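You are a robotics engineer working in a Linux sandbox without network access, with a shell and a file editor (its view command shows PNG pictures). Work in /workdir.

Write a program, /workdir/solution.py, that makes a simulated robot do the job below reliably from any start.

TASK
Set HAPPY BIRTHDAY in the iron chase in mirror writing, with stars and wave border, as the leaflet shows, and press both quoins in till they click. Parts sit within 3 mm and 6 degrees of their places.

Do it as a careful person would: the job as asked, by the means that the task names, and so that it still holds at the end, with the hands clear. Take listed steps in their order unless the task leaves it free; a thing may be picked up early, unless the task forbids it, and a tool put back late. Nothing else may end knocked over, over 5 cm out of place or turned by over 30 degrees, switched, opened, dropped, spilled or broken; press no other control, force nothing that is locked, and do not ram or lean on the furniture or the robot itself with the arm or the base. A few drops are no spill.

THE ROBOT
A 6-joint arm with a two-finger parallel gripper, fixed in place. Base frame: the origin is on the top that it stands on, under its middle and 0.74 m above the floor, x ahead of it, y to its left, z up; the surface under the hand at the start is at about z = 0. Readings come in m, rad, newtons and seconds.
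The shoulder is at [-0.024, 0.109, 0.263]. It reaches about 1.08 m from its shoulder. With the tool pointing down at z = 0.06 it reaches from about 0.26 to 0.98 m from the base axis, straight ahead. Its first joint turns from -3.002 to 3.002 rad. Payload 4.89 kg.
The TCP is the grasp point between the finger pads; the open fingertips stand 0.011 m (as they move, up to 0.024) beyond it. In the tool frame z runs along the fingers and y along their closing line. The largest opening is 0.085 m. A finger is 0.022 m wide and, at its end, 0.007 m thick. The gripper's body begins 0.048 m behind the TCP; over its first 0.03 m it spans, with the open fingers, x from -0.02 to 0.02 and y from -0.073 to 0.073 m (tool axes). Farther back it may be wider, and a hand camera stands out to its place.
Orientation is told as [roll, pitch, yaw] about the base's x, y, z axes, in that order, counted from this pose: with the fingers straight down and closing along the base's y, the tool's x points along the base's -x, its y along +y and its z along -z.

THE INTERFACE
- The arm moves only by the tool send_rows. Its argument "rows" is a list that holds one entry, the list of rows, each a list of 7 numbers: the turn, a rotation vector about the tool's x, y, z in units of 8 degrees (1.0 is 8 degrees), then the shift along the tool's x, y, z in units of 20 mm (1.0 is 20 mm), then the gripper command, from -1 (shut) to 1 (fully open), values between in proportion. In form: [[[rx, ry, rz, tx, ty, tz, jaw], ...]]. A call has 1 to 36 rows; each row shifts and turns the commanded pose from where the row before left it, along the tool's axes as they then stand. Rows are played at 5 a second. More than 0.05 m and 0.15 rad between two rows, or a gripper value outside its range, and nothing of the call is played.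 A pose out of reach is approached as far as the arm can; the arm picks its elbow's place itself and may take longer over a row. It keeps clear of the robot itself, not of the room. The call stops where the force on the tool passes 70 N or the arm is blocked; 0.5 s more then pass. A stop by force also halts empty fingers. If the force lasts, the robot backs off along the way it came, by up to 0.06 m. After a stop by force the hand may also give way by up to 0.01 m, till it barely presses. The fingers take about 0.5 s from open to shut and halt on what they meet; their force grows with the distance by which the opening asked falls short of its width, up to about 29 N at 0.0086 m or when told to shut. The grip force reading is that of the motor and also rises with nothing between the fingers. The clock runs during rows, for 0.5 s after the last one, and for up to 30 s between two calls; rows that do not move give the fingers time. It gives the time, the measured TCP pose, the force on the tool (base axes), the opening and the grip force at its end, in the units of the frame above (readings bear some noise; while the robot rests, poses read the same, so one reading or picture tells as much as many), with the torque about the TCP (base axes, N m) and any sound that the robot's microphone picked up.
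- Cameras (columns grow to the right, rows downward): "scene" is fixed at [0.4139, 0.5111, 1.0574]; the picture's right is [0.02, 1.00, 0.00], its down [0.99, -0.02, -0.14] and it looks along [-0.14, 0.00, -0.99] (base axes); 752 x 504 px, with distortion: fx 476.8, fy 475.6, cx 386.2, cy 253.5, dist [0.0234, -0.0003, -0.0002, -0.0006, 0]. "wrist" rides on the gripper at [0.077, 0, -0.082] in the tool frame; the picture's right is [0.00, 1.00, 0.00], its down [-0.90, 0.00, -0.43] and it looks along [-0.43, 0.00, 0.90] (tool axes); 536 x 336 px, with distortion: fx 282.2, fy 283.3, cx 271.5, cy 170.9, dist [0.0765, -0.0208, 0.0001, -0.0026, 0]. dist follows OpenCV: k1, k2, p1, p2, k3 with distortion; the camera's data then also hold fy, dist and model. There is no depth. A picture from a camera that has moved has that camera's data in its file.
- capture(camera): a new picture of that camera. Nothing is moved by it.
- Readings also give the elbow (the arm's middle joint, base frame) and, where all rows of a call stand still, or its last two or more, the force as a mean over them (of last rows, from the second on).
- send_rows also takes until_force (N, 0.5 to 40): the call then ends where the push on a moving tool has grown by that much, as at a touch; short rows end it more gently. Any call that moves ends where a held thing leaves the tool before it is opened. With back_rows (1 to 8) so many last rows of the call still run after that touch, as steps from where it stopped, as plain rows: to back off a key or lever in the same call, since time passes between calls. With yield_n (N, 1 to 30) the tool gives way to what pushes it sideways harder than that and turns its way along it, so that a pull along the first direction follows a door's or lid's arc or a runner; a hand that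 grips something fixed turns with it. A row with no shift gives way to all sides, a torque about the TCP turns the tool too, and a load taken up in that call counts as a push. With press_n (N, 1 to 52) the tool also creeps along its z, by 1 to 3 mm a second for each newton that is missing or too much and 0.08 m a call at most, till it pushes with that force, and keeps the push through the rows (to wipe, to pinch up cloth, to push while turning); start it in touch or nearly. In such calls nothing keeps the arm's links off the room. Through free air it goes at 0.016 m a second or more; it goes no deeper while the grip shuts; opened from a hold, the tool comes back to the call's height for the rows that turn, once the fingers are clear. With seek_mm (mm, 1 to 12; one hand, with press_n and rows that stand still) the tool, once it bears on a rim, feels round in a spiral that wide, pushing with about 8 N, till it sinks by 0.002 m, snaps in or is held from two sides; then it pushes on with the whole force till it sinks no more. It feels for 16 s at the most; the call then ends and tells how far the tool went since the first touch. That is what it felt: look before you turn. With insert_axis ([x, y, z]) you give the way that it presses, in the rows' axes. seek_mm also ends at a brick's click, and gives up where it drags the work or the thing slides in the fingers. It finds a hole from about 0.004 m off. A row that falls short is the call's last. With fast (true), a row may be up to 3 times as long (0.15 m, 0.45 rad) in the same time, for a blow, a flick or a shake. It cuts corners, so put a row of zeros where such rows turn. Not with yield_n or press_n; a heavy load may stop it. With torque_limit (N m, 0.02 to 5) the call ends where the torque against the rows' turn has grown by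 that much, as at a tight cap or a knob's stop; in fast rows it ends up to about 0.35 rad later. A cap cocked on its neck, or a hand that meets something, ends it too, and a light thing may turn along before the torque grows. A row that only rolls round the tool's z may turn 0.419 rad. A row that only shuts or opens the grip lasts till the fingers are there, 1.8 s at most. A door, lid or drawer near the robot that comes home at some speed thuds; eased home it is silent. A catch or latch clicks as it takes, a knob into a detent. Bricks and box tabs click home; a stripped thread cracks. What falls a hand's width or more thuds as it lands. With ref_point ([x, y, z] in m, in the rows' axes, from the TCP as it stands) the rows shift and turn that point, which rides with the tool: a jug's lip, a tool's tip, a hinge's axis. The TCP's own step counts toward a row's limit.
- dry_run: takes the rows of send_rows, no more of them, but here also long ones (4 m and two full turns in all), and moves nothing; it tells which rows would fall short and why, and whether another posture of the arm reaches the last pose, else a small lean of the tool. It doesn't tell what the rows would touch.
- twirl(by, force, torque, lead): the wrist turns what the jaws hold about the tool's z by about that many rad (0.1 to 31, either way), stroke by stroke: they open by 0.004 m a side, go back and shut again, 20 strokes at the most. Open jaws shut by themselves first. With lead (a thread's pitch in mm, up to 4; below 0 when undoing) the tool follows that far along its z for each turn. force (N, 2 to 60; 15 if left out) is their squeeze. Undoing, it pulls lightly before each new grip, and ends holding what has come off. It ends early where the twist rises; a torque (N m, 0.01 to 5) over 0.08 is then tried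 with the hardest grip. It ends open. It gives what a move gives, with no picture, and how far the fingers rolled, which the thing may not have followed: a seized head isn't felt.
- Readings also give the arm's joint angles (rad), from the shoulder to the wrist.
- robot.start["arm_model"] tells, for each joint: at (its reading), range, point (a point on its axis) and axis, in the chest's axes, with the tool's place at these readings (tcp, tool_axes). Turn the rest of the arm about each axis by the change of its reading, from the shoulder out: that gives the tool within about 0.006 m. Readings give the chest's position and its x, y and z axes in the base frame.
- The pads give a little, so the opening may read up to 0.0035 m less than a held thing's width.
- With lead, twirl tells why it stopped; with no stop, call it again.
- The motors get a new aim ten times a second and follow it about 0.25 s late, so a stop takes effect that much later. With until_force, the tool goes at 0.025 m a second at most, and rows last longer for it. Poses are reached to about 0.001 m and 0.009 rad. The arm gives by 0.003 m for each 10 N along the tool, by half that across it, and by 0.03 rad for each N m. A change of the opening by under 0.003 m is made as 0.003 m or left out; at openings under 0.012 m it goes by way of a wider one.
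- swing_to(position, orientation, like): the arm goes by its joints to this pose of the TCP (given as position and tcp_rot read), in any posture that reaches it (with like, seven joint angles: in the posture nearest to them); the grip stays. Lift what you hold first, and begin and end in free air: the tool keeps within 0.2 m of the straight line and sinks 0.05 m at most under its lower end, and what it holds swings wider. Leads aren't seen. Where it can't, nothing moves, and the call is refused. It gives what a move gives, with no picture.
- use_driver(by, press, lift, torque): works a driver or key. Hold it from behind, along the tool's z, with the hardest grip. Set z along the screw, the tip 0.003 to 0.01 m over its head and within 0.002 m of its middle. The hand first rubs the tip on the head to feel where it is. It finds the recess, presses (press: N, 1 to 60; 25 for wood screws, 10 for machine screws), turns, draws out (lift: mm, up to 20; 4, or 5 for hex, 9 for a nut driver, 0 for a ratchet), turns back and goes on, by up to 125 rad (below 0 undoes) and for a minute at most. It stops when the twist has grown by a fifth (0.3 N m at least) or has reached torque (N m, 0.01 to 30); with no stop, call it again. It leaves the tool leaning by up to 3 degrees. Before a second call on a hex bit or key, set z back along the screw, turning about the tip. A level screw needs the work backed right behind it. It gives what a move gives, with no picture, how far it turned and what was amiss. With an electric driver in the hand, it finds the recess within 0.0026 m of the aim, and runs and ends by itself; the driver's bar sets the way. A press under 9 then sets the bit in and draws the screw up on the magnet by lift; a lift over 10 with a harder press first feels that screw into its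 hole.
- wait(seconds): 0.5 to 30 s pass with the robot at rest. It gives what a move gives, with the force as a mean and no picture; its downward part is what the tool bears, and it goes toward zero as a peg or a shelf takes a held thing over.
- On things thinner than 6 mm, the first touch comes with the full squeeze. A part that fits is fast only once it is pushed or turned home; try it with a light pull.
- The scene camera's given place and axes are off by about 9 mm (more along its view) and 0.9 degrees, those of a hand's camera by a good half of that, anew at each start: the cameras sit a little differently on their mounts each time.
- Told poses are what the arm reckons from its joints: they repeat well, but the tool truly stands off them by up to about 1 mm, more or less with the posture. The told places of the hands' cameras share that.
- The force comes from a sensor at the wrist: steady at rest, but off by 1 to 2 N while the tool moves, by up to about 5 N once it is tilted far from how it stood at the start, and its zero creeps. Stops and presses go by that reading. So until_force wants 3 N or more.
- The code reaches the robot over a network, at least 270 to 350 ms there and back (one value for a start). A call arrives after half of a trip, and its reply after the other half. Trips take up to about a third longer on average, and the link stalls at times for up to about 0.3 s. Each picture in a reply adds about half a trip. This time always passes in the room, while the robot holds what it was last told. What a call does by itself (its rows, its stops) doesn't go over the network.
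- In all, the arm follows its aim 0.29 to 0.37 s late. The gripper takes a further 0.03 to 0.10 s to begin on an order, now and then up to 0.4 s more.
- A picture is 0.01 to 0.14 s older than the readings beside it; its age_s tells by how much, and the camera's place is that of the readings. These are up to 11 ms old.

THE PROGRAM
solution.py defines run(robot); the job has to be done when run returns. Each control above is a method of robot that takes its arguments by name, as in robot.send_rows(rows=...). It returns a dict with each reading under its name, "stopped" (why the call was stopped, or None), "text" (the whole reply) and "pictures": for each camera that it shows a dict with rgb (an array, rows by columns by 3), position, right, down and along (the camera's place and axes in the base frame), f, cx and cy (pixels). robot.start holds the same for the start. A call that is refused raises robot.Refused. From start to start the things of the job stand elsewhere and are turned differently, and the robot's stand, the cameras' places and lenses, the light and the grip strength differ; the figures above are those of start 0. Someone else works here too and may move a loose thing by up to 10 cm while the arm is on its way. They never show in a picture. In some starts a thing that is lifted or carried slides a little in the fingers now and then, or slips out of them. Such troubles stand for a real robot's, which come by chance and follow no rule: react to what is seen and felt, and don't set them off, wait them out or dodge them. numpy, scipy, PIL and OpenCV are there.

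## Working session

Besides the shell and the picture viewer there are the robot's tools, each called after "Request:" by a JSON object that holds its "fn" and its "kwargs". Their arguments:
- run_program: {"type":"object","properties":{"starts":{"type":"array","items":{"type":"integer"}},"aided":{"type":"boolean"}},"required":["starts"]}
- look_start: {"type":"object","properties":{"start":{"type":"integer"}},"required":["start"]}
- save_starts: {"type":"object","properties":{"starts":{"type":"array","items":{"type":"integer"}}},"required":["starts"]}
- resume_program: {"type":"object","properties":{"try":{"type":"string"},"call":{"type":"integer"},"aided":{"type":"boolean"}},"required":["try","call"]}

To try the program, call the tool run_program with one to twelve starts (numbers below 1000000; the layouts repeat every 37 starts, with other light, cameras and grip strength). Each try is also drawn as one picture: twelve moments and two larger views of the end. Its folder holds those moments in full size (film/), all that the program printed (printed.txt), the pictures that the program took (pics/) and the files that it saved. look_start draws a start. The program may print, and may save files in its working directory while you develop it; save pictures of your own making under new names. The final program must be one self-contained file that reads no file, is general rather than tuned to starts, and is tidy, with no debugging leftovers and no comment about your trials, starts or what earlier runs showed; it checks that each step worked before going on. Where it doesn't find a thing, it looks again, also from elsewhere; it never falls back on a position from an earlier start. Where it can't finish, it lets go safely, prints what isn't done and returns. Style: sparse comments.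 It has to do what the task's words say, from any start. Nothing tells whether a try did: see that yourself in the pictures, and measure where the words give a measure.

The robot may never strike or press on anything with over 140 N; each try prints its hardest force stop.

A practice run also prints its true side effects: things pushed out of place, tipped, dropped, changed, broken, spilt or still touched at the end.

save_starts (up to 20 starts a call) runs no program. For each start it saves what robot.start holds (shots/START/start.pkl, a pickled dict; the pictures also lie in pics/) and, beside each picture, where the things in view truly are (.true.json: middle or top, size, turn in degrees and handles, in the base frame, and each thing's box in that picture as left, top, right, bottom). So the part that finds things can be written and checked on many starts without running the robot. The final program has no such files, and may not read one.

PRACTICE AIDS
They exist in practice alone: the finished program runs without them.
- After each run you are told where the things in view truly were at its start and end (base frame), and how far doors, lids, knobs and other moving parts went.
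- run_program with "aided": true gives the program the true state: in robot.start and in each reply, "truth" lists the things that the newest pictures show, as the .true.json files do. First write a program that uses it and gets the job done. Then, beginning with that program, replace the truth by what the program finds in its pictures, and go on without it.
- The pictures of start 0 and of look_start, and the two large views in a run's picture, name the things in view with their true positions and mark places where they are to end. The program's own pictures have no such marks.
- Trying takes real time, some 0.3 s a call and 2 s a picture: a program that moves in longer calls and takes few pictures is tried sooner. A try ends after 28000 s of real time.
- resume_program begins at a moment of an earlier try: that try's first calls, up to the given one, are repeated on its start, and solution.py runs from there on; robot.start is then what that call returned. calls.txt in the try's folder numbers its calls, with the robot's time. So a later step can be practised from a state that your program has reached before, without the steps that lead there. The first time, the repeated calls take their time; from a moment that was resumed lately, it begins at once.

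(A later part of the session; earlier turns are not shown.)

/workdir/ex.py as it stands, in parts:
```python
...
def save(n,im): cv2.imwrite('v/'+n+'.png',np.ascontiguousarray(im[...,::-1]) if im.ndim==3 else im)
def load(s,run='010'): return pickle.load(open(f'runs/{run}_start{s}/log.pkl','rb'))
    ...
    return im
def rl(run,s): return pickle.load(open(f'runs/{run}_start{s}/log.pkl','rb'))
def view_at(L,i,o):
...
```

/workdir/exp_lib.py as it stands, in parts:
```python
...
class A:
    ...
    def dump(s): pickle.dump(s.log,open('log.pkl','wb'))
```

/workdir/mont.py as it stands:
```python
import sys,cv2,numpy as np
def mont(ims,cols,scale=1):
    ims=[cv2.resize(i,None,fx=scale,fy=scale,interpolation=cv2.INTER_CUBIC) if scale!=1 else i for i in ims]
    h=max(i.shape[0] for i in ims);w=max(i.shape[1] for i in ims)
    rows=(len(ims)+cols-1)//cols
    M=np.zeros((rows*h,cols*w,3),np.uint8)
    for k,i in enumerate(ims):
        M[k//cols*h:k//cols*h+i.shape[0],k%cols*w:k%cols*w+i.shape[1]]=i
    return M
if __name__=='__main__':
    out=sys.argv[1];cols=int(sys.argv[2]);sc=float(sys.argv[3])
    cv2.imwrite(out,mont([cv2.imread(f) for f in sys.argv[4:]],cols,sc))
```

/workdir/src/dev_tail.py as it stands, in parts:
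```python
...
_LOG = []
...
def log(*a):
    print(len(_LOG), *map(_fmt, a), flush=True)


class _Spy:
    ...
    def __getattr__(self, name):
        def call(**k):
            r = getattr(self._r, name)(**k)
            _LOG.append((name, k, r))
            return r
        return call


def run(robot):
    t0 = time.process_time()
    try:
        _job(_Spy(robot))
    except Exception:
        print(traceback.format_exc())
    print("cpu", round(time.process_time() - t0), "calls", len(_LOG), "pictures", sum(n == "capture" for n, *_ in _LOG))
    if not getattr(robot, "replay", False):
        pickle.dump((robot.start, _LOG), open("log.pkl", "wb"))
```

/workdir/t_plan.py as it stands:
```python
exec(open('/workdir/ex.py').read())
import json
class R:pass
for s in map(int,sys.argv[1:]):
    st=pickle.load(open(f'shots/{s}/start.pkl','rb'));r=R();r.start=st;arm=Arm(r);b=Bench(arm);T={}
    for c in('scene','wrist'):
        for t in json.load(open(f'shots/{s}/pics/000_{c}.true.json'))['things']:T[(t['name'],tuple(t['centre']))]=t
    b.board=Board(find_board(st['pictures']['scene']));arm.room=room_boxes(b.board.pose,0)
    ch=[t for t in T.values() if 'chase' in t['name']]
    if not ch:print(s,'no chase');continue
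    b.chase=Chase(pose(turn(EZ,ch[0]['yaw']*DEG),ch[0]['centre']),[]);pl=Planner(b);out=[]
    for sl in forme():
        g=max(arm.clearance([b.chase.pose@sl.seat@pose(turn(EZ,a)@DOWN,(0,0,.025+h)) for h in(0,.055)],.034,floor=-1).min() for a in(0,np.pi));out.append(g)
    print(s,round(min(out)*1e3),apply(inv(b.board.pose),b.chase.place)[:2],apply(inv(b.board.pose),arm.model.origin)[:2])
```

```bash
cd /workdir; ls runs | tail -1; cut -c1-250 runs/012*/printed.txt
```

```text
012_start3
time: 1497.7
position: [0.1824, -0.5393, 0.0638]
tcp_rot: [-0.003, -0.005, -1.656]
force: [-0.1, 1.3, 1.2]
moment: [-0.13, -0.03, 0.03]
opening: 0.0
grip_force: 25.5
joint angles: [-1.592, 0.531, 0.0, 2.014, 2.55, 1.574, 0.065]
elbow: [0.0628, -0.2149, 0.6301]
joints allow a turn about the tool's z of: [2.967, -2.967]
chest position: [0.0, 0.0001, 0.2629]
chest axes: [[1.0, 0.0, 0.0], [0.0, 1.0, 0.0], [0.0, 0.0, 1.0]]
stopped in row 18: the force on the tool changed by as much as was asked; the commanded pose now lies on the row's line, as far along as the tool got
8 [0.1824, -0.5394, 0.0636] [0.1, 3.0, 7.7] None {'mean force': [0.02, 3.01, 7.14]} []
12 [0.1823, -0.5394, 0.0635] [-0.2, 4.7, 13.2] None {'mean force': [0.23, 4.11, 11.82]} []
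16 [0.1824, -0.5395, 0.0634] [0.0, 5.5, 15.5] None {'mean force': [-0.15, 5.41, 15.31]} []
20 [0.182, -0.5393, 0.0627] [-1.0, 6.1, 18.9] None {'mean force': [-0.54, 6.24, 19.24], 'heard': 'snap'} []
25 [0.182, -0.5393, 0.0627] [-0.9, 7.8, 24.0] None {'mean force': [-0.83, 7.82, 24.26]} []
30 [0.182, -0.5394, 0.0627] [-0.9, 9.3, 29.0] None {'mean force': [-0.87, 9.31, 29.36]} []
36 [0.182, -0.5395, 0.0627] [-0.9, 11.2, 36.6] None {'mean force': [-0.93, 11.12, 35.51]} []
44 [0.182, -0.5396, 0.0626] [-0.7, 13.0, 41.7] None {'mean force': [-0.96, 13.24, 42.94]} []
time: 1518.5
position: [0.182, -0.5396, 0.0626]
tcp_rot: [-0.004, -0.002, -1.654]
force: [-0.7, 13.0, 41.7]
mean force: [-0.96, 13.24, 42.94]
moment: [0.23, -0.1, 0.06]
opening: 0.0
grip_force: 25.1
joint angles: [-1.592, 0.536, 0.0, 2.011, 2.548, 1.574, 0.063]
elbow: [0.063, -0.217, 0.6291]
joints allow a turn about the tool's z of: [2.967, -2.967]
chest position: [-0.0001, 0.0003, 0.2629]
chest axes: [[1.0, 0.0, 0.0003], [0.0, 1.0, -0.0007], [-0.0003, 0.0007, 1.0]]
```

```bash
cd /workdir
python3 - <<'E'
s=open('/workdir/src/dev_tail.py').read()
s=s.replace('''        pickle.dump((robot.start, _LOG), open("log.pkl", "wb"))''','''        for _, _, r in _LOG:
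            for p in r.get("pictures", {}).values():
                p.pop("rgb")
        pickle.dump((robot.start, _LOG), open("log.pkl", "wb"))''')
s=s.replace('''            _LOG.append((name, k, r))
''','''            _LOG.append((name, k, r))
            if r.get("heard"):
                log("HEARD", r["heard"])
''')
open('/workdir/src/dev_tail.py','w').write(s)
s=open('/workdir/ex.py').read()
s=s.replace("def rl(run,s): return pickle.load(open(f'runs/{run}_start{s}/log.pkl','rb'))",'''import json
def pics(run,s):
    d=f'runs/{run}_start{s}';F=sorted(f for f in glob.glob(d+'/pics/*.png') if not os.path.basename(f).startswith('000_'))
    F.sort(key=lambda f:int(os.path.basename(f).split('_')[0]))
    N=[int(l.split()[0]) for l in open(d+'/calls.txt') if 'capture' in l]
    return dict(zip(N,F))
def picture(f): return dict(json.load(open(f[:-3]+'json')),rgb=cv2.imread(f)[...,::-1].copy())
def rl(run,s):
    st,L=pickle.load(open(f'runs/{run}_start{s}/log.pkl','rb'));P=pics(run,s)
    for i,(n,k,r) in enumerate(L):
        if n=='capture':r['pictures'][k['camera']]['rgb']=cv2.imread(P[i+1])[...,::-1].copy()
    return st,L''')
open('/workdir/ex.py','w').write(s)
E
cat > /tmp/a.py <<'E'
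exec(open('/workdir/ex.py').read())
P=pics('011',3)
save('q',mont([picture(P[i])['rgb'] for i in (76,106,161,277,547,555)],3,1))
E
python3 /tmp/a.py; sed -n '106,112p;161,171p' runs/011_start3/calls.txt | tr '\n' ';'
```

```text
106 279.4 s capture;107 281.8 s send_rows;108 283.4 s send_rows;109 284.6 s send_rows;110 284.9 s capture;111 287.5 s send_rows;112 291.7 s send_rows;161 408.0 s capture;162 410.3 s send_rows;163 411.9 s send_rows;164 413.1 s send_rows;165 413.5 s capture;166 415.9 s send_rows;167 417.4 s send_rows;168 418.6 s send_rows;169 418.9 s capture;170 421.4 s send_rows;171 425.0 s send_rows;
```

View /workdir/v/q.png

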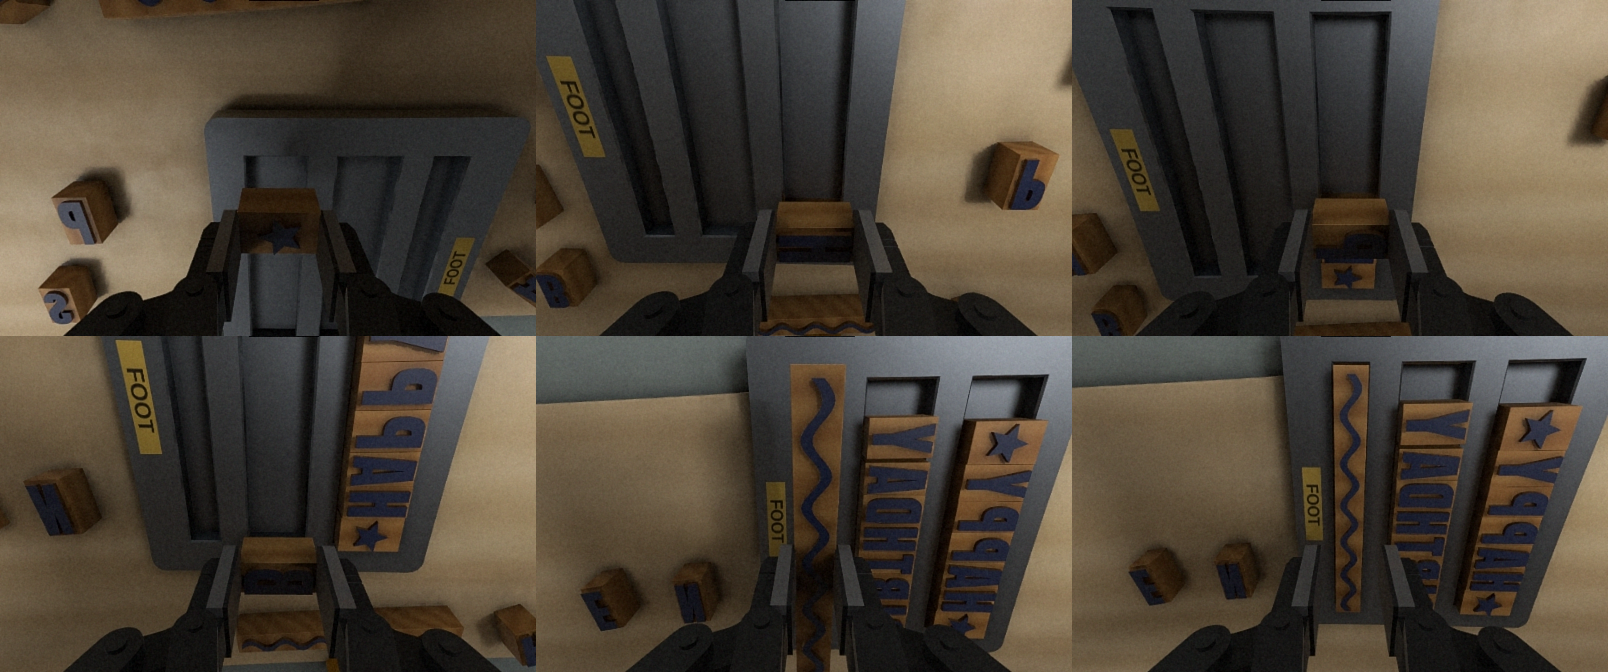

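```bash
cd /workdir; ls; cat build.sh; wc -l src/*.py
```

```text
__pycache__
board1.py
boards.pkl
build.sh
cal0.pkl
cal10.pkl
dev.py
ex.py
exp_lib.py
fit1.py
glyph.pkl
mont.py
pics
runs
shots
solution.py
src
start0
stats.py
t_cal.py
t_glyph.py
t_id.py
t_plan.py
v
#!/bin/bash
cd /workdir; cat src/?_*.py > solution.py
[ "$1" = dev ] && cat src/dev_tail.py >> solution.py
python3 -m py_compile solution.py
   81 src/a_base.py
  227 src/b_arm.py
  259 src/c_view.py
  116 src/d_bench.py
   50 src/dev_tail.py
  156 src/e_parts.py
   67 src/exp_data.py
   27 src/exp_dry.py
   33 src/exp_head.py
   59 src/exp_survey.py
  298 src/f_world.py
  179 src/g_plan.py
  286 src/h_job.py
 1838 total
```

```bash
cd /workdir; cat src/a_base.py src/b_arm.py
```

```text
"""Sets HAPPY BIRTHDAY in the chase, with stars and wave border, and locks it with both quoins."""
from functools import cache, cached_property
from itertools import islice

import cv2
import numpy as np
from scipy.ndimage import gaussian_filter1d, map_coordinates, minimum_filter1d
from scipy.spatial.transform import Rotation

MM = 1e-3
DEG = np.pi / 180
EX, EY, EZ = np.eye(3)
DOWN = np.diag([-1.0, 1.0, -1.0])
inv = np.linalg.inv
norm = np.linalg.norm

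BOARD_HALF = np.array([370, 145, 4.5]) * MM
CHASE_HALF = np.array([100.6, 84, 9.5]) * MM
LEAFLET_LEAN = 30 * DEG
TRAVEL_FLOOR = 0.05


class Trouble(Exception):
    """A step did not work out."""


def turn(axis, angle):
    return Rotation.from_rotvec(np.asarray(axis, float) * angle).as_matrix()


def pose(R=np.eye(3), p=(0, 0, 0)):
    T = np.eye(4)
    T[:3, :3], T[:3, 3] = R, p
    return T


def shifted(T, d):
    return pose(T[:3, :3], T[:3, 3] + d)


def twist(x):
    return pose(Rotation.from_rotvec(x[:3]).as_matrix(), x[3:])


def untwist(T):
    return np.r_[Rotation.from_matrix(T[:3, :3]).as_rotvec(), T[:3, 3]]


def apply(T, P):
    return np.asarray(P) @ T[:3, :3].T + T[:3, 3]


def unit(v):
    return v / np.maximum(norm(v, axis=-1, keepdims=True), 1e-12)


def align(a, b):
    """The least rotation that takes direction a to direction b."""
    axis = np.cross(a, b)
    return turn(unit(axis), np.arctan2(norm(axis), a @ b))


def lattice(*axes):
    return np.stack(np.meshgrid(*axes, indexing="ij"), -1).reshape(-1, len(axes))


def corners(half):
    return lattice(*[(-h, h) for h in half])


def box(low, high, frame=np.eye(4)):
    """A box as the pose of its middle and its half sizes."""
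    return frame @ pose(p=np.add(low, high) / 2), np.subtract(high, low) / 2


def box_distance(body, P):
    T, half = body
    d = np.abs((P - T[:3, 3]) @ T[:3, :3]) - half
    return norm(np.maximum(d, 0), axis=-1) + np.minimum(d.max(-1), 0)


def fingertip(opening):
    """How far the fingertips stand beyond the TCP."""
    return np.sqrt(0.0575 ** 2 - (opening / 2 - 0.0057) ** 2) - 0.033


def hand_balls(opening):
    """The hand as balls (x, y, z, radius) in the tool frame; the camera comes last."""
    y, z = opening / 2 / MM, fingertip(opening) / MM
    finger = np.vstack([
        lattice(np.linspace(-11, 11, 5), (y, y + 7), (z, z - 6), (0,)),
        lattice((-7.5, 0, 7.5), (y + 3.5,), z - np.array([4, 10, 16, 23, 30]), (3.7,)),
        lattice((-7, 7), (y + 9,), (z - 37,), (7,)),
        lattice((-12, 12), (y + 8,), (z - 46,), (8,)),
        lattice((-8, 8), (y + 25,), (z - 51,), (8,)),
        lattice((-6, 6), (y / 2 + 43,), (z / 2 - 61,), (9,)),
        lattice((-6, 6), (60,), (-73 - y / 3,), (10,)),
        lattice((-8, 8), (y / 2 + 14,), (z / 2 - 62,), (13,))])
    body = np.vstack([
        lattice((0,), (-22, 0, 22), (-78,), (24,)),
        lattice((0,), (0,), (-115, -145, -175, -205), (43,)),
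        lattice((-43,), (-7, 7), (-90, -108), (13,)),
        [(55, 0, -108, 12), (82, 0, -93, 25)]])
    return np.vstack([finger, finger * (1, -1, 1, 1), body]) * MM


class Kinematics:
    """Closed-form model of the arm in its elbow-up posture."""

    RADII = np.array([50] * 7 + [46] * 4 + [58] * 3 + [62] * 4 + [68]) * MM

    def __init__(self, start):
        model = start["arm_model"]
        point, side = np.array(model["point"]), np.array(model["axis"][1])
        tool_z = np.array(model["tool_axes"])[2]
        self.origin = start["chest position"] + point[0]
        self.upper = norm(np.cross(point[3] - point[1], side))
        self.fore = norm(np.cross(point[4] - point[3], side))
        self.offset = (point[6] - point[0]) @ side
        self.neck = norm(np.cross(point[5] - point[6], tool_z))
        self.hand = (model["tcp"] - point[5]) @ tool_z
        self.limits = np.delete(model["range"], 2, 0) + [
            (0.1, -0.1), (0.1, -0.1), (0.25, -0.1), (0.1, -0.1), (3.4, -0.3), (0.06, -0.06)]

    def solve(self, T):
        """Joint angles, whether they are allowed, and the links as balls, for a stack of poses."""
        z = T[:, :3, 2]
        wrist = T[:, :3, 3] - self.hand * z - self.origin
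        reach = np.hypot(wrist[:, 0], wrist[:, 1])
        q1 = np.arctan2(wrist[:, 1], wrist[:, 0]) - np.arcsin(np.minimum(self.offset / reach, 1))
        ahead = np.c_[np.cos(q1), np.sin(q1), 0 * q1]
        side = np.cross(EZ, ahead)
        neck = unit(np.cross(side, z))
        knuckle = wrist + self.neck * neck - self.offset * side
        r, h = (knuckle * ahead).sum(1), knuckle[:, 2]
        bend = (r * r + h * h - self.upper ** 2 - self.fore ** 2) / (2 * self.upper * self.fore)
        q3 = np.arccos(np.clip(bend, -1, 1))
        q2 = np.arctan2(r, h) - np.arctan2(self.fore * np.sin(q3), self.upper + self.fore * np.cos(q3))
        q4 = q2 + q3 - np.arctan2(neck[:, 2], -(neck * ahead).sum(1))
        q5 = np.arccos(np.clip((side * z).sum(1), -1, 1))
        q6 = np.arctan2(-(T[:, :3, 1] * neck).sum(1), (T[:, :3, 0] * neck).sum(1))
        q = np.c_[q1, q2, q3, q4, q5, q6]
        allowed = ((q > self.limits[:, 0]) & (q < self.limits[:, 1])).all(1) & (r > 0.08)
        elbow = self.upper * (ahead * np.sin(q2)[:, None] + EZ * np.cos(q2)[:, None])
        links = [wrist, wrist - 0.02 * z, wrist + 0.05 * neck]
        links += [knuckle + s * side for s in (self.offset, 0.09, 0.04, -0.01)]
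        links += [knuckle + s * (elbow - knuckle) for s in (0.15, 0.35, 0.55, 0.75, 0.88, 1)]
        links += [elbow + 0.07 * side] + [s * elbow + 0.145 * side for s in (0.55, 0.7, 0.85, 1)]
        links += [elbow + 0.17 * side]
        return q, allowed, np.stack(links, 1) + self.origin

    def with_last_joint(self, T, q6):
        now = self.solve(T)[0][:, 5]
        return T @ np.array([pose(turn(EZ, a)) for a in q6 - now])


class Arm:
    """Moves the hand, and keeps it and the links off the stand and the boxes in self.room."""

    STAND = [box((-0.13, -0.226, 0), (0.156, 0.116, 0.106)), box((-0.125, -0.217, 0), (-0.051, -0.143, 1))]

    def __init__(self, robot):
        self.robot, self.state = robot, robot.start
        self.model = Kinematics(robot.start)
        self.aim = self.tool
        self.jaw = self.opening
        self.load = np.zeros((0, 4))
        self.room = []

    @property
    def tool(self):
        return pose(Rotation.from_euler("xyz", self.state["tcp_rot"]).as_matrix() @ DOWN, self.state["position"])

    @property
    def opening(self):
        return self.state["opening"]

    def follow(self, path, jaw=None, **options):
        """Plays the poses as rows; gives the reason for a stop, or None."""
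        if jaw is not None:
            self.jaw = jaw
        command = float(np.clip(self.jaw / 0.0425 - 1, -1, 1))
        for i in range(0, len(path), 36):
            chain = [self.aim, *path[i:i + 36]]
            steps = [untwist(inv(a) @ b) for a, b in zip(chain, chain[1:])]
            rows = [[*map(float, s[:3] / (8 * DEG)), *map(float, s[3:] / 0.02), command] for s in steps]
            self.state = self.robot.send_rows(rows=[rows], **options)
            stopped = self.state["stopped"] or ("out of reach" if "out of reach" in self.state["text"] else None)
            if stopped and "row's line" in stopped:
                self.aim = self.nearest_on(chain)
            elif stopped or "press_n" in options:
                self.aim = self.tool
            else:
                self.aim = chain[-1]
            if stopped:
                return stopped
        return None

    def nearest_on(self, chain):
        here, spots = self.tool[:3, 3], []
        for a, b in zip(chain, chain[1:]):
            d = b[:3, 3] - a[:3, 3]
            spots.append(shifted(a, d * np.clip((here - a[:3, 3]) @ d / max(d @ d, 1e-12), 0, 1)))
        return min(spots, key=lambda T: norm(T[:3, 3] - here))

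    @staticmethod
    def line(start, end, step=0.03):
        spin = Rotation.from_matrix(start[:3, :3].T @ end[:3, :3]).as_rotvec()
        d = end[:3, 3] - start[:3, 3]
        n = int(max(norm(d) / step, norm(spin) / 0.13)) + 1
        return [pose(start[:3, :3] @ turn(spin, s), start[:3, 3] + d * s) for s in np.arange(1, n + 1) / n]

    def move(self, goal, step=0.03, jaw=None, **options):
        return self.follow(self.line(self.aim, goal, step), jaw, **options)

    def grip(self, opening):
        self.follow([self.aim] * 2, opening)

    def clearance(self, poses, opening, boxes=(), floor=0.0, load=None):
        """The least gap of hand, load and links to their surroundings for each pose; -1 out of reach."""
        poses = np.asarray(poses)
        _, allowed, links = self.model.solve(poses)
        balls = hand_balls(opening) if load is None else np.vstack([load, hand_balls(opening)])
        gap = np.full(len(poses), -1.0)
        if not allowed.any():
            return gap
        poses, links = poses[allowed], links[allowed]
        hand = balls[:, :3] @ poses[:, :3, :3].transpose(0, 2, 1) + poses[:, None, :3, 3]
        P, radius = np.concatenate([hand, links], 1), np.r_[balls[:, 3], self.model.RADII]
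        least = (P[..., 2] - radius).min(1) - floor
        low, high = P.min(0) - radius[:, None] - 0.03, P.max(0) + radius[:, None] + 0.03
        for T, half in [*self.STAND, *self.room, *boxes]:
            extent = np.abs(T[:3, :3]) @ half
            near = ((low < T[:3, 3] + extent) & (high > T[:3, 3] - extent)).all(1)
            if near.any():
                least = np.minimum(least, (box_distance((T, half), P[:, near]) - radius[near]).min(1))
        column = norm(P[..., :2] - self.model.origin[:2], axis=-1) - radius - 0.07
        own = norm(hand[:, -1:] - links[:, 4:], axis=-1) - balls[-1, 3] - self.model.RADII[4:]
        gap[allowed] = np.min([least, column[:, :len(balls) + 7].min(1), own.min(1)], 0)
        return gap

    def sweep(self, start, end):
        """A path round the base on which the last joint turns evenly and so stays in its range."""
        q6 = self.model.solve(np.array([start, end]))[0][:, 5]
        a, b = (T[:3, 3] - self.model.origin * (1, 1, 0) for T in (start, end))
        tilt = Rotation.from_matrix(align(start[:3, 2], end[:3, 2])).as_rotvec()
        n = int(max(norm(b - a) / 0.04, np.hypot(norm(tilt), q6[1] - q6[0]) / 0.13)) + 1
        while True:
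            s = np.arange(n + 1)[:, None] / n
            places = a + (b - a) * s
            places[:, :2] = unit(places[:, :2]) * (norm(a[:2]) * (1 - s) + norm(b[:2]) * s) + self.model.origin[:2]
            path = np.array([pose(turn(tilt, t) @ start[:3, :3], p) for t, p in zip(s, places)])
            path = self.model.with_last_joint(path, q6[0] + (q6[1] - q6[0]) * s[:, 0])
            steps = np.array([untwist(inv(p) @ q) for p, q in zip(path, path[1:])])
            excess = max(norm(steps[:, :3], axis=1).max() / 0.145, norm(steps[:, 3:], axis=1).max() / 0.045)
            if excess < 1 or n > 200:
                return list(path[1:])
            n = int(n * min(excess, 2)) + 1

    def detours(self, goal):
        """Lists of poses to pass on the way, the plainest first."""
        yield []
        for rise in (0.015, 0.04, 0.09):
            yield [shifted(T, EZ * rise) for T in (self.aim, goal)]
        chance = np.random.default_rng(0)
        for spread in np.linspace(0.03, 0.2, 150):
            stops = []
            for T in (self.aim, goal):
                upright = align(T[:3, 2], unit(T[:3, 2] - EZ * chance.uniform(0, 10 * spread)))
                offset = chance.uniform((-1, -1, 0), 1) * spread
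                stops.append(pose(upright @ T[:3, :3], T[:3, 3] + offset))
            yield stops

    def route(self, goal, boxes=()):
        opening = max(self.opening, self.jaw)

        def gaps(path):
            return self.clearance(path, opening, boxes, TRAVEL_FLOOR, self.load)

        ends = gaps([self.aim, goal])
        needed = min(0.008, ends[1] - 0.001)
        for stops in self.detours(goal):
            if stops and gaps(stops).min() < needed:
                continue
            stops = [self.aim, *stops, goal]
            path = [T for a, b in zip(stops, stops[1:]) for T in self.sweep(a, b)]
            gap = gaps(path)
            freed = np.argmax(gap >= needed)
            if (gap[freed:] >= needed).all() and (np.diff(np.r_[ends[0], gap[:freed]]) > -0.0005).all():
                return path
        raise Trouble("no free path")

    def travel(self, goal, boxes=(), jaw=None):
        if jaw is not None:
            self.jaw = jaw
        stopped = self.follow(self.route(goal, boxes))
        miss = untwist(inv(self.aim) @ self.tool)
        if stopped or norm(miss[3:]) > 0.006:
            self.aim = self.tool
            raise Trouble(stopped or "the arm fell short")
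        self.aim = self.aim @ twist(0.15 * miss)

    def effort(self, poses):
        """Roughly the seconds that it takes to get to each pose."""
        q = self.model.solve(np.array([self.aim, *poses]))[0]
        return (np.abs(q[1:] - q[0]) * (2, 1, 1, 1.2, 1.2, 1.4)).max(1)
```

```bash
cd /workdir; cat src/c_view.py src/d_bench.py
```

```text
class Optics:
    """What is learnt about the wrist camera: its error on the mount and its colour cast."""

    def __init__(self):
        self.error = np.eye(4)
        self.bench, self.board, self.board_green = 0.0, 0.6, 0.0


class View:
    """A picture with its camera and its colour maps."""

    def __init__(self, picture, optics, hand=None):
        self.optics = optics
        axes = Rotation.from_matrix(np.c_[picture["right"], picture["down"], picture["along"]])
        self.told = pose(axes.as_matrix(), picture["position"])
        self.focal = np.array([picture["f"], picture.get("fy", picture["f"])])
        self.centre = np.array([picture["cx"], picture["cy"]])
        self.lens = np.array(picture.get("dist", np.zeros(5)), float)
        self.rgb = picture["rgb"]
        logs = np.log(cv2.GaussianBlur(self.rgb.astype(np.float32), (0, 0), 0.7) + 5)
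        self.hue = logs[..., 0] - logs[..., 2]
        self.green = logs[..., 1] - (logs[..., 0] + logs[..., 2]) / 2
        self.light = logs[..., :2].mean(-1)
        self.free = np.zeros(self.hue.shape, np.uint8)
        self.free[3:-3, 3:-3] = 1
        if hand is not None:
            self.hide(*hand)

    @property
    def camera(self):
        return self.told @ self.optics.error

    @cached_property
    def warmth(self):
        """Ink is below 0, the bench 0, the board 1, type wood about 2 and brass above 3."""
        return (self.hue - self.optics.bench) / (self.optics.board - self.optics.bench)

    @cached_property
    def ink(self):
        return -np.clip(self.warmth, -1.2, 1.8)

    @cached_property
    def solid(self):
        """Marks wood and brass; linear in the colours, so that its steps lie on the edges whatever the shading."""
        red, green, blue = cv2.split(cv2.GaussianBlur(self.rgb.astype(np.float32), (0, 0), 0.7))
        excess = (red + green) / 2 - np.exp(1.1 * self.optics.board) * blue
        peak = cv2.GaussianBlur(cv2.dilate(cv2.GaussianBlur(excess, (0, 0), 1), np.ones((9, 9))), (0, 0), 2)
        return np.clip(excess / np.maximum(peak, cv2.GaussianBlur(0.3 * red + 1, (0, 0), 3)), -0.8, 1)

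    def hide(self, tool, opening):
        """Marks the pixels that the fingers cover."""
        half, tip = opening / 2, fingertip(opening)
        for side in (1, -1):
            pad = lattice((-0.012, 0.012), (side * (half - 0.001), side * (half + 0.009)), (tip + 0.001, tip - 0.04))
            root = lattice((-0.021, 0.021), (side * (half - 0.002), side * (half + 0.04)), (tip - 0.036, tip - 0.05))
            for points in (pad, root):
                outline = cv2.convexHull(self.project(apply(tool, points), 3).astype(np.int32))
                cv2.fillConvexPoly(self.free, outline, 0)

    def project(self, P, limit=1.3):
        X = apply(inv(self.camera), P)
        xy = X[..., :2] / np.maximum(X[..., 2:], 1e-3)
        x, y = xy[..., 0], xy[..., 1]
        r = np.minimum(x * x + y * y, 1.7)
        k1, k2, p1, p2, k3 = self.lens
        gain = 1 + r * (k1 + r * (k2 + r * k3))
        x, y = np.clip(x, -limit, limit), np.clip(y, -limit, limit)
        bent = np.stack([x * gain + 2 * p1 * x * y + p2 * (r + 2 * x * x),
                         y * gain + 2 * p2 * x * y + p1 * (r + 2 * y * y)], -1)
        return bent * self.focal + self.centre

    @staticmethod
    def pick(image, uv):
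        flat = np.reshape(uv, (-1, 2))
        return map_coordinates(image, flat.T[::-1], np.float32, order=1).reshape(uv.shape[:-1])

    def sees(self, P, boxes=()):
        """Which points are in the picture, and behind neither the fingers nor one of the boxes."""
        seen = self.pick(self.free, self.project(P)) > 0.99
        for T, half in boxes:
            eye = apply(inv(T), self.camera[:3, 3])
            ray = apply(inv(T), P) - eye + 1e-12
            a, b = (-half - eye) / ray, (half - eye) / ray
            enter, leave = np.minimum(a, b).max(-1), np.maximum(a, b).min(-1)
            seen &= (enter > leave) | (enter > 1) | (leave < 0)
        return seen

    def match(self, image, P, tangent, outward, reach, signed=True):
        """Seeks a falling step across each edge point: offset (px), strength, and px per metre of motion."""
        camera = self.camera
        ray = P - camera[:3, 3]
        across = unit(np.cross(tangent, ray))
        across *= np.sign((across * outward).sum(1))[:, None]
        uv = self.project(P)
        along = unit(self.project(P + 1e-4 * tangent) - uv)
        normal = along[:, ::-1] * (1, -1)
        gain = ((self.project(P + 1e-4 * across) - uv) * normal).sum(1, keepdims=True) / 1e-4
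        normal *= np.sign(gain)
        steps = np.arange(-2 * np.ceil(reach) - 4, 2 * np.ceil(reach) + 5) / 2
        spots = uv[:, None] + steps[:, None] * normal[:, None]
        profile = sum(self.pick(image, spots + s * along[:, None]) for s in (-1, 0, 1)) / 3
        slope = -2 * gaussian_filter1d(profile, 1.2, order=1, mode="nearest")
        clear = minimum_filter1d(self.pick(self.free, spots), 9) > 0.99
        slope = (slope if signed else np.abs(slope)) * clear
        best = (slope * np.exp(-0.7 * (steps / reach) ** 2))[:, 3:-3].argmax(1) + 3
        a, b, c = (slope[np.arange(len(P)), best + k] for k in (-1, 0, 1))
        offset = steps[best] + np.clip((c - a) / np.maximum(2 * b - a - c, 1e-6) / 4, -0.5, 0.5)
        return offset, np.maximum(b, 0), across * np.abs(gain)


class Outline:
    """Points on the edges of a model, each with the two faces that meet there."""

    def __init__(self, edges, spacing, creases=np.inf):
        rows, self.creases = [], creases
        for start, end, outward, face, other in edges:
            d = np.subtract(end, start)
            n = round(norm(d) / spacing)
            rows += [(start + d * (i + 0.5) / n, unit(d), outward, face, other) for i in range(n)]
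        self.rows = np.array(rows, float)

    @classmethod
    def of_prism(cls, profile, length, spacing):
        """The silhouette edges of an anticlockwise (x, z) profile drawn out along y."""
        V = np.insert(np.array(profile, float), 1, 0, axis=1)
        normals = unit(np.cross(EY, np.roll(V, -1, 0) - V))
        edges, end = [], EY * length / 2
        for i, (a, b) in enumerate(zip(V, np.roll(V, -1, 0))):
            edges.append((a - end, a + end, normals[i] + normals[i - 1], normals[i], normals[i - 1]))
            edges += [(a + s * end, b + s * end, normals[i] + s * EY, normals[i], s * EY) for s in (1, -1)]
        return cls(edges, spacing)

    @classmethod
    def of_box(cls, half, spacing):
        return cls.of_prism(rectangle(-half[0], half[0], -half[2], half[2]), 2 * half[1], spacing)

    @classmethod
    def of_figures(cls, figures, height, spacing, sunk=False):
        """The outlines of figures, flat or sunk into a top, that have their inside on the left."""
        edges = []
        for figure in figures:
            V = np.c_[figure, np.full(len(figure), height)]
            for a, b in zip(V, np.roll(V, -1, 0)):
                outward = unit(np.cross(b - a, EZ))
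                edges.append((a, b, outward, EZ, -outward * sunk))
        return cls(edges, spacing, 0.35)

    def visible(self, T, view, boxes=()):
        P, directions = apply(T, self.rows[:, 0]), self.rows[:, 1:] @ T[:3, :3].T
        facing = (directions[:, 2:] * unit(view.camera[:3, 3] - P)[:, None]).sum(-1)
        flat = ~self.rows[:, 4].any(1)
        keep = np.where(flat, facing[:, 0] > 0.3, (facing.prod(1) < 0) | (facing.min(1) > self.creases))
        keep &= view.sees(P, boxes)
        return P[keep], directions[keep, 0], directions[keep, 1]


def rectangle(x0, x1, y0, y1):
    return np.array([(x0, y0), (x1, y0), (x1, y1), (x0, y1)], float)


def edge_terms(view, image, outline, T, reach, faint, boxes=(), signed=True):
    """Offsets, weights and their slopes for a twist of the body about its middle and of the camera."""
    P, tangent, outward = outline.visible(T, view, boxes)
    if not len(P):
        return np.zeros(0), np.zeros(0), np.zeros((0, 12))
    offset, strength, g = view.match(image, P, tangent, outward, reach, signed)
    weight = np.minimum(strength / faint, 1) ** 2 / (1 + (offset / (0.5 + 0.35 * reach)) ** 2) ** 2
    R, eye = view.camera[:3, :3], view.camera[:3, 3]
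    return offset, weight, np.c_[np.cross(P - T[:3, 3], g), g, -np.cross(P - eye, g) @ R, -g @ R]


def unbiased(offset, weight, J):
    """Blur makes a closed outline look a little fat or thin; this takes that part out of its terms."""
    share = weight / (weight.sum() + 2)
    return offset - share @ offset, weight, J - share @ J


def nudged(T, x):
    return pose(twist(x)[:3, :3] @ T[:3, :3], T[:3, 3] + x[3:])


def departure(T, start):
    """The nudge that takes start to T."""
    return np.r_[Rotation.from_matrix(T[:3, :3] @ start[:3, :3].T).as_rotvec(), T[:3, 3] - start[:3, 3]]


def normal_equations(terms, slack=0.4 * MM):
    """One picture's least squares; its camera, in the last three columns, may be off by about slack."""
    offset, weight, J = (np.concatenate(column) for column in zip(*terms))
    H, b = J.T @ (J * weight[:, None]), J.T @ (weight * offset)
    K = H[:, -3:] @ inv(H[-3:, -3:] + np.eye(3) / slack ** 2)
    return H - K @ H[-3:], b - K @ b[-3:]


def mosaic(views, name, P, boxes=()):
    """What each view's map of that name shows at the points; NaN where it does not see them."""
    return np.array([np.where(v.sees(P, boxes), v.pick(getattr(v, name), v.project(P)), np.nan) for v in views])


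def mean_seen(stack):
    return np.nansum(stack, 0) / np.maximum(np.isfinite(stack).sum(0), 1)


class Body:
    """A rigid thing's pose, with the pictures that show it and the share of its edges found in them."""

    LOOSE = (0.3, 0.3, 0.3, 0.01, 0.01, 0.01)
    FLAT = (1e-5, 1e-5, 0.3, 0.02, 0.02, 1e-6)

    def __init__(self, T, half, views=()):
        self.pose, self.half, self.views = T, half, list(views)
        self.flat, self.edges = False, 0.0

    @property
    def place(self):
        return self.pose[:3, 3]

    @property
    def box(self):
        return self.pose, self.half

    def terms(self, view, reach, boxes):
        raise NotImplementedError

    def fit(self, reaches, spread=None, axes=np.eye(3), boxes=()):
        """Draws the model onto the edges; spread tells how far it may turn about and shift along the axes."""
        root = np.kron(np.eye(2), axes) / (spread or (self.FLAT if self.flat else self.LOOSE))
        start, stiffness = self.pose, root @ root.T
        for reach in reaches:
            H, b, weights = stiffness, -stiffness @ departure(self.pose, start), np.zeros(0)
            for view in self.views:
                terms = self.terms(view, reach, boxes)
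                dH, db = normal_equations(terms, 0.4 * MM if len(self.views) > 1 else 1e-6)
                H, b, weights = H + dH[:6, :6], b + db[:6], np.r_[weights, terms[-1][1]]
            self.pose = nudged(self.pose, np.linalg.solve(H, b))
            self.edges = weights.sum() / max(len(weights), 25)
        return self


def calibrate(views, optics, bodies, reaches):
    """Fits the bodies and the camera's mount together."""
    spread = [s for body in bodies for s in (body.FLAT if body.flat else body.LOOSE)] + [0.01] * 3 + [0.005] * 3
    stiffness, n = 1 / np.square(spread), 6 * len(bodies)
    for reach in reaches:
        H, b = np.diag(stiffness), -stiffness * np.r_[np.zeros(n), untwist(optics.error)]
        for view in views:
            terms = []
            for k, body in enumerate(bodies):
                if view in body.views:
                    for offset, weight, J in body.terms(view, reach, [other.box for other in bodies[k + 1:k + 2]]):
                        terms.append((offset, weight, np.c_[np.kron(np.eye(len(bodies))[k], J[:, :6]), J[:, 6:]]))
            dH, db = normal_equations(terms)
            H, b = H + dH / max(reach / 4, 1) ** 2, b + db / max(reach / 4, 1) ** 2
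        x = np.linalg.solve(H, b)
        optics.error = optics.error @ twist(x[n:])
        for body, nudge in zip(bodies, x.reshape(-1, 6)):
            body.pose = nudged(body.pose, nudge)


CHANNELS = [rectangle(-78.5, 78.5, *span) * MM for span in ((27.4, 62.3), (-24.4, 10.6), (-59.3, -40.4))]
LABEL = rectangle(-25.2, 25.2, -78.4, -67) * MM
DEPTH = 10.5 * MM
FLOOR = CHASE_HALF[2] - DEPTH


class Board(Body):
    OUTLINE = Outline.of_box(BOARD_HALF, 0.008)

    def __init__(self, T):
        super().__init__(T, BOARD_HALF)
        self.flat = True

    def terms(self, view, reach, boxes):
        return [edge_terms(view, np.clip(view.warmth, -0.2, 1.2), self.OUTLINE, self.pose, reach, 0.15, boxes)]


class Chase(Body):
    """x runs along the channels and y away from the foot."""

    OUTLINE = Outline.of_box(CHASE_HALF, 0.004)
    LABEL = Outline.of_figures([LABEL], CHASE_HALF[2], 0.003)
    RIMS = Outline.of_figures(CHANNELS, CHASE_HALF[2], 0.004, sunk=True)

    def __init__(self, T, views):
        super().__init__(T, CHASE_HALF, views)

    def terms(self, view, reach, boxes):
        return [edge_terms(view, view.green, self.LABEL, self.pose, reach, 0.03, boxes),
                edge_terms(view, view.light, self.OUTLINE, self.pose, reach, 0.04, boxes, signed=False),
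                edge_terms(view, view.light, self.RIMS, self.pose, reach, 0.04, boxes, signed=False)]

    @property
    def bars(self):
        """The floor and the bars round the channels as boxes."""
        x, y, z = CHASE_HALF
        end = CHANNELS[0][:, 0].max()
        edges = np.unique([-y, y, *np.concatenate(CHANNELS)[:, 1]]).reshape(-1, 2)
        spans = [(-x, x, *edge) for edge in edges] + [(-x, -end, -y, y), (end, x, -y, y)]
        return [box(-CHASE_HALF, (x, y, FLOOR), self.pose)] + [
            box((x0, y0, -z), (x1, y1, z), self.pose) for x0, x1, y0, y1 in spans]


def grid(x, y, step):
    xs, ys = np.arange(*x, step), np.arange(*y, step)
    return lattice(xs, ys, (0,)).reshape(len(xs), len(ys), 3)


def pattern_search(layers, step, size, angles):
    """For each angle the best score and cell; layers pair a map with a pattern as a function of x and y."""
    square, found = grid(*[(-size, size + step / 2)] * 2, step), []
    for angle in angles:
        x, y, _ = np.moveaxis(square @ turn(EZ, angle), -1, 0)
        score = sum(cv2.filter2D(np.float32(image), -1, np.float32(pattern(x, y)), borderType=cv2.BORDER_CONSTANT)
                    for image, pattern in layers)
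        found.append((score.max(), angle, np.unravel_index(score.argmax(), score.shape)))
    return sorted(found, reverse=True)


def find_board(picture):
    """The board's pose from the scene picture: x points away from the robot, y toward the leaflet."""
    view, step = View(picture, Optics()), 0.006
    P = grid((-0.8, 1.2), (-1.2, 1.2), step) + EZ * 2 * BOARD_HALF[2]
    wood = np.clip((mean_seen(mosaic([view], "hue", P)) - 0.25) / 0.1, 0, 1)

    def pattern(x, y):
        outside = np.maximum(np.abs(x) - BOARD_HALF[0], np.abs(y) - BOARD_HALF[1])
        return np.clip(-outside / step, -1, 1) * (np.abs(outside) < 0.04)

    _, angle, cell = pattern_search([(wood, pattern)], step, 0.48, np.arange(0, 180, 2) * DEG)[0]
    backward = turn(EZ, angle)[:, 0] @ P[cell] < 0
    return pose(turn(EZ, angle + np.pi * backward), P[cell] - EZ * BOARD_HALF[2])


def room_boxes(board, margin):
    """The leaflet, the shelf and the walls."""
    bench = board @ pose(p=-EZ * BOARD_HALF[2])
    leaflet = bench @ pose(turn(EX, -LEAFLET_LEAN), (0, 0.172, 0))
    boxes = [box((-0.27, 0, -0.02), (0.23, 0.1, 0.305), leaflet), box((-2, 0.072, 0.54), (1, 0.5, 1.2), bench),
             box((-2, 0.39, 0), (1, 0.6, 1), bench), box((0.62, -1, 0), (0.8, 1, 1), bench)]
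    return [(T, half + margin) for T, half in boxes]


def learn_colours(views, optics, board):
    on_board = apply(board, grid((-0.33, 0.33), (-0.11, 0.11), 0.01))
    on_bench = apply(board, grid((-0.2, 0.45), (-0.3, -0.19), 0.01))
    optics.board = np.nanpercentile(mosaic(views, "hue", on_board), 65)
    optics.board_green = np.nanmedian(mosaic(views, "green", on_board))
    optics.bench = np.nanmedian(mosaic(views, "hue", on_bench))


def find_chase(views, board, boxes=()):
    step = 0.002
    P = apply(board, grid((-0.4, 0.4), (-0.34, 0.16), step) + EZ * (BOARD_HALF[2] + 2 * CHASE_HALF[2]))
    yellow = mean_seen(mosaic(views, "green", P))
    yellow = np.clip((yellow - np.median(yellow)) / 0.15, 0, 1)
    cold = np.clip(2 - 3 * mean_seen(mosaic(views, "warmth", P)), -1, 1)

    def inside(x, y, figure, margin=0.0):
        (x0, y0), (x1, y1) = figure.min(0) - margin, figure.max(0) + margin
        return 1.0 * ((x > x0) & (x < x1) & (y > y0) & (y < y1))

    def label(x, y):
        return 4 * (3 * inside(x, y, LABEL) - inside(x, y, LABEL, 0.008))

    def iron(x, y):
        return 0.1 * (inside(x, y, corners(CHASE_HALF[:2])) - inside(x, y, LABEL))

    found = pattern_search([(yellow, label), (cold, iron)], step, 0.134, np.arange(0, 360, 3) * DEG)
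    fits = []
    for _, angle, cell in found[:5]:
        start = pose(board[:3, :3] @ turn(EZ, angle), P[cell] - EZ * CHASE_HALF[2])
        fits.append(Chase(start, views).fit((8, 8, 6, 4, 3, 2), [0.05] * 3 + [0.01, 0.01, 0.004], boxes=boxes))
    return max(fits, key=lambda fit: fit.edges)
```

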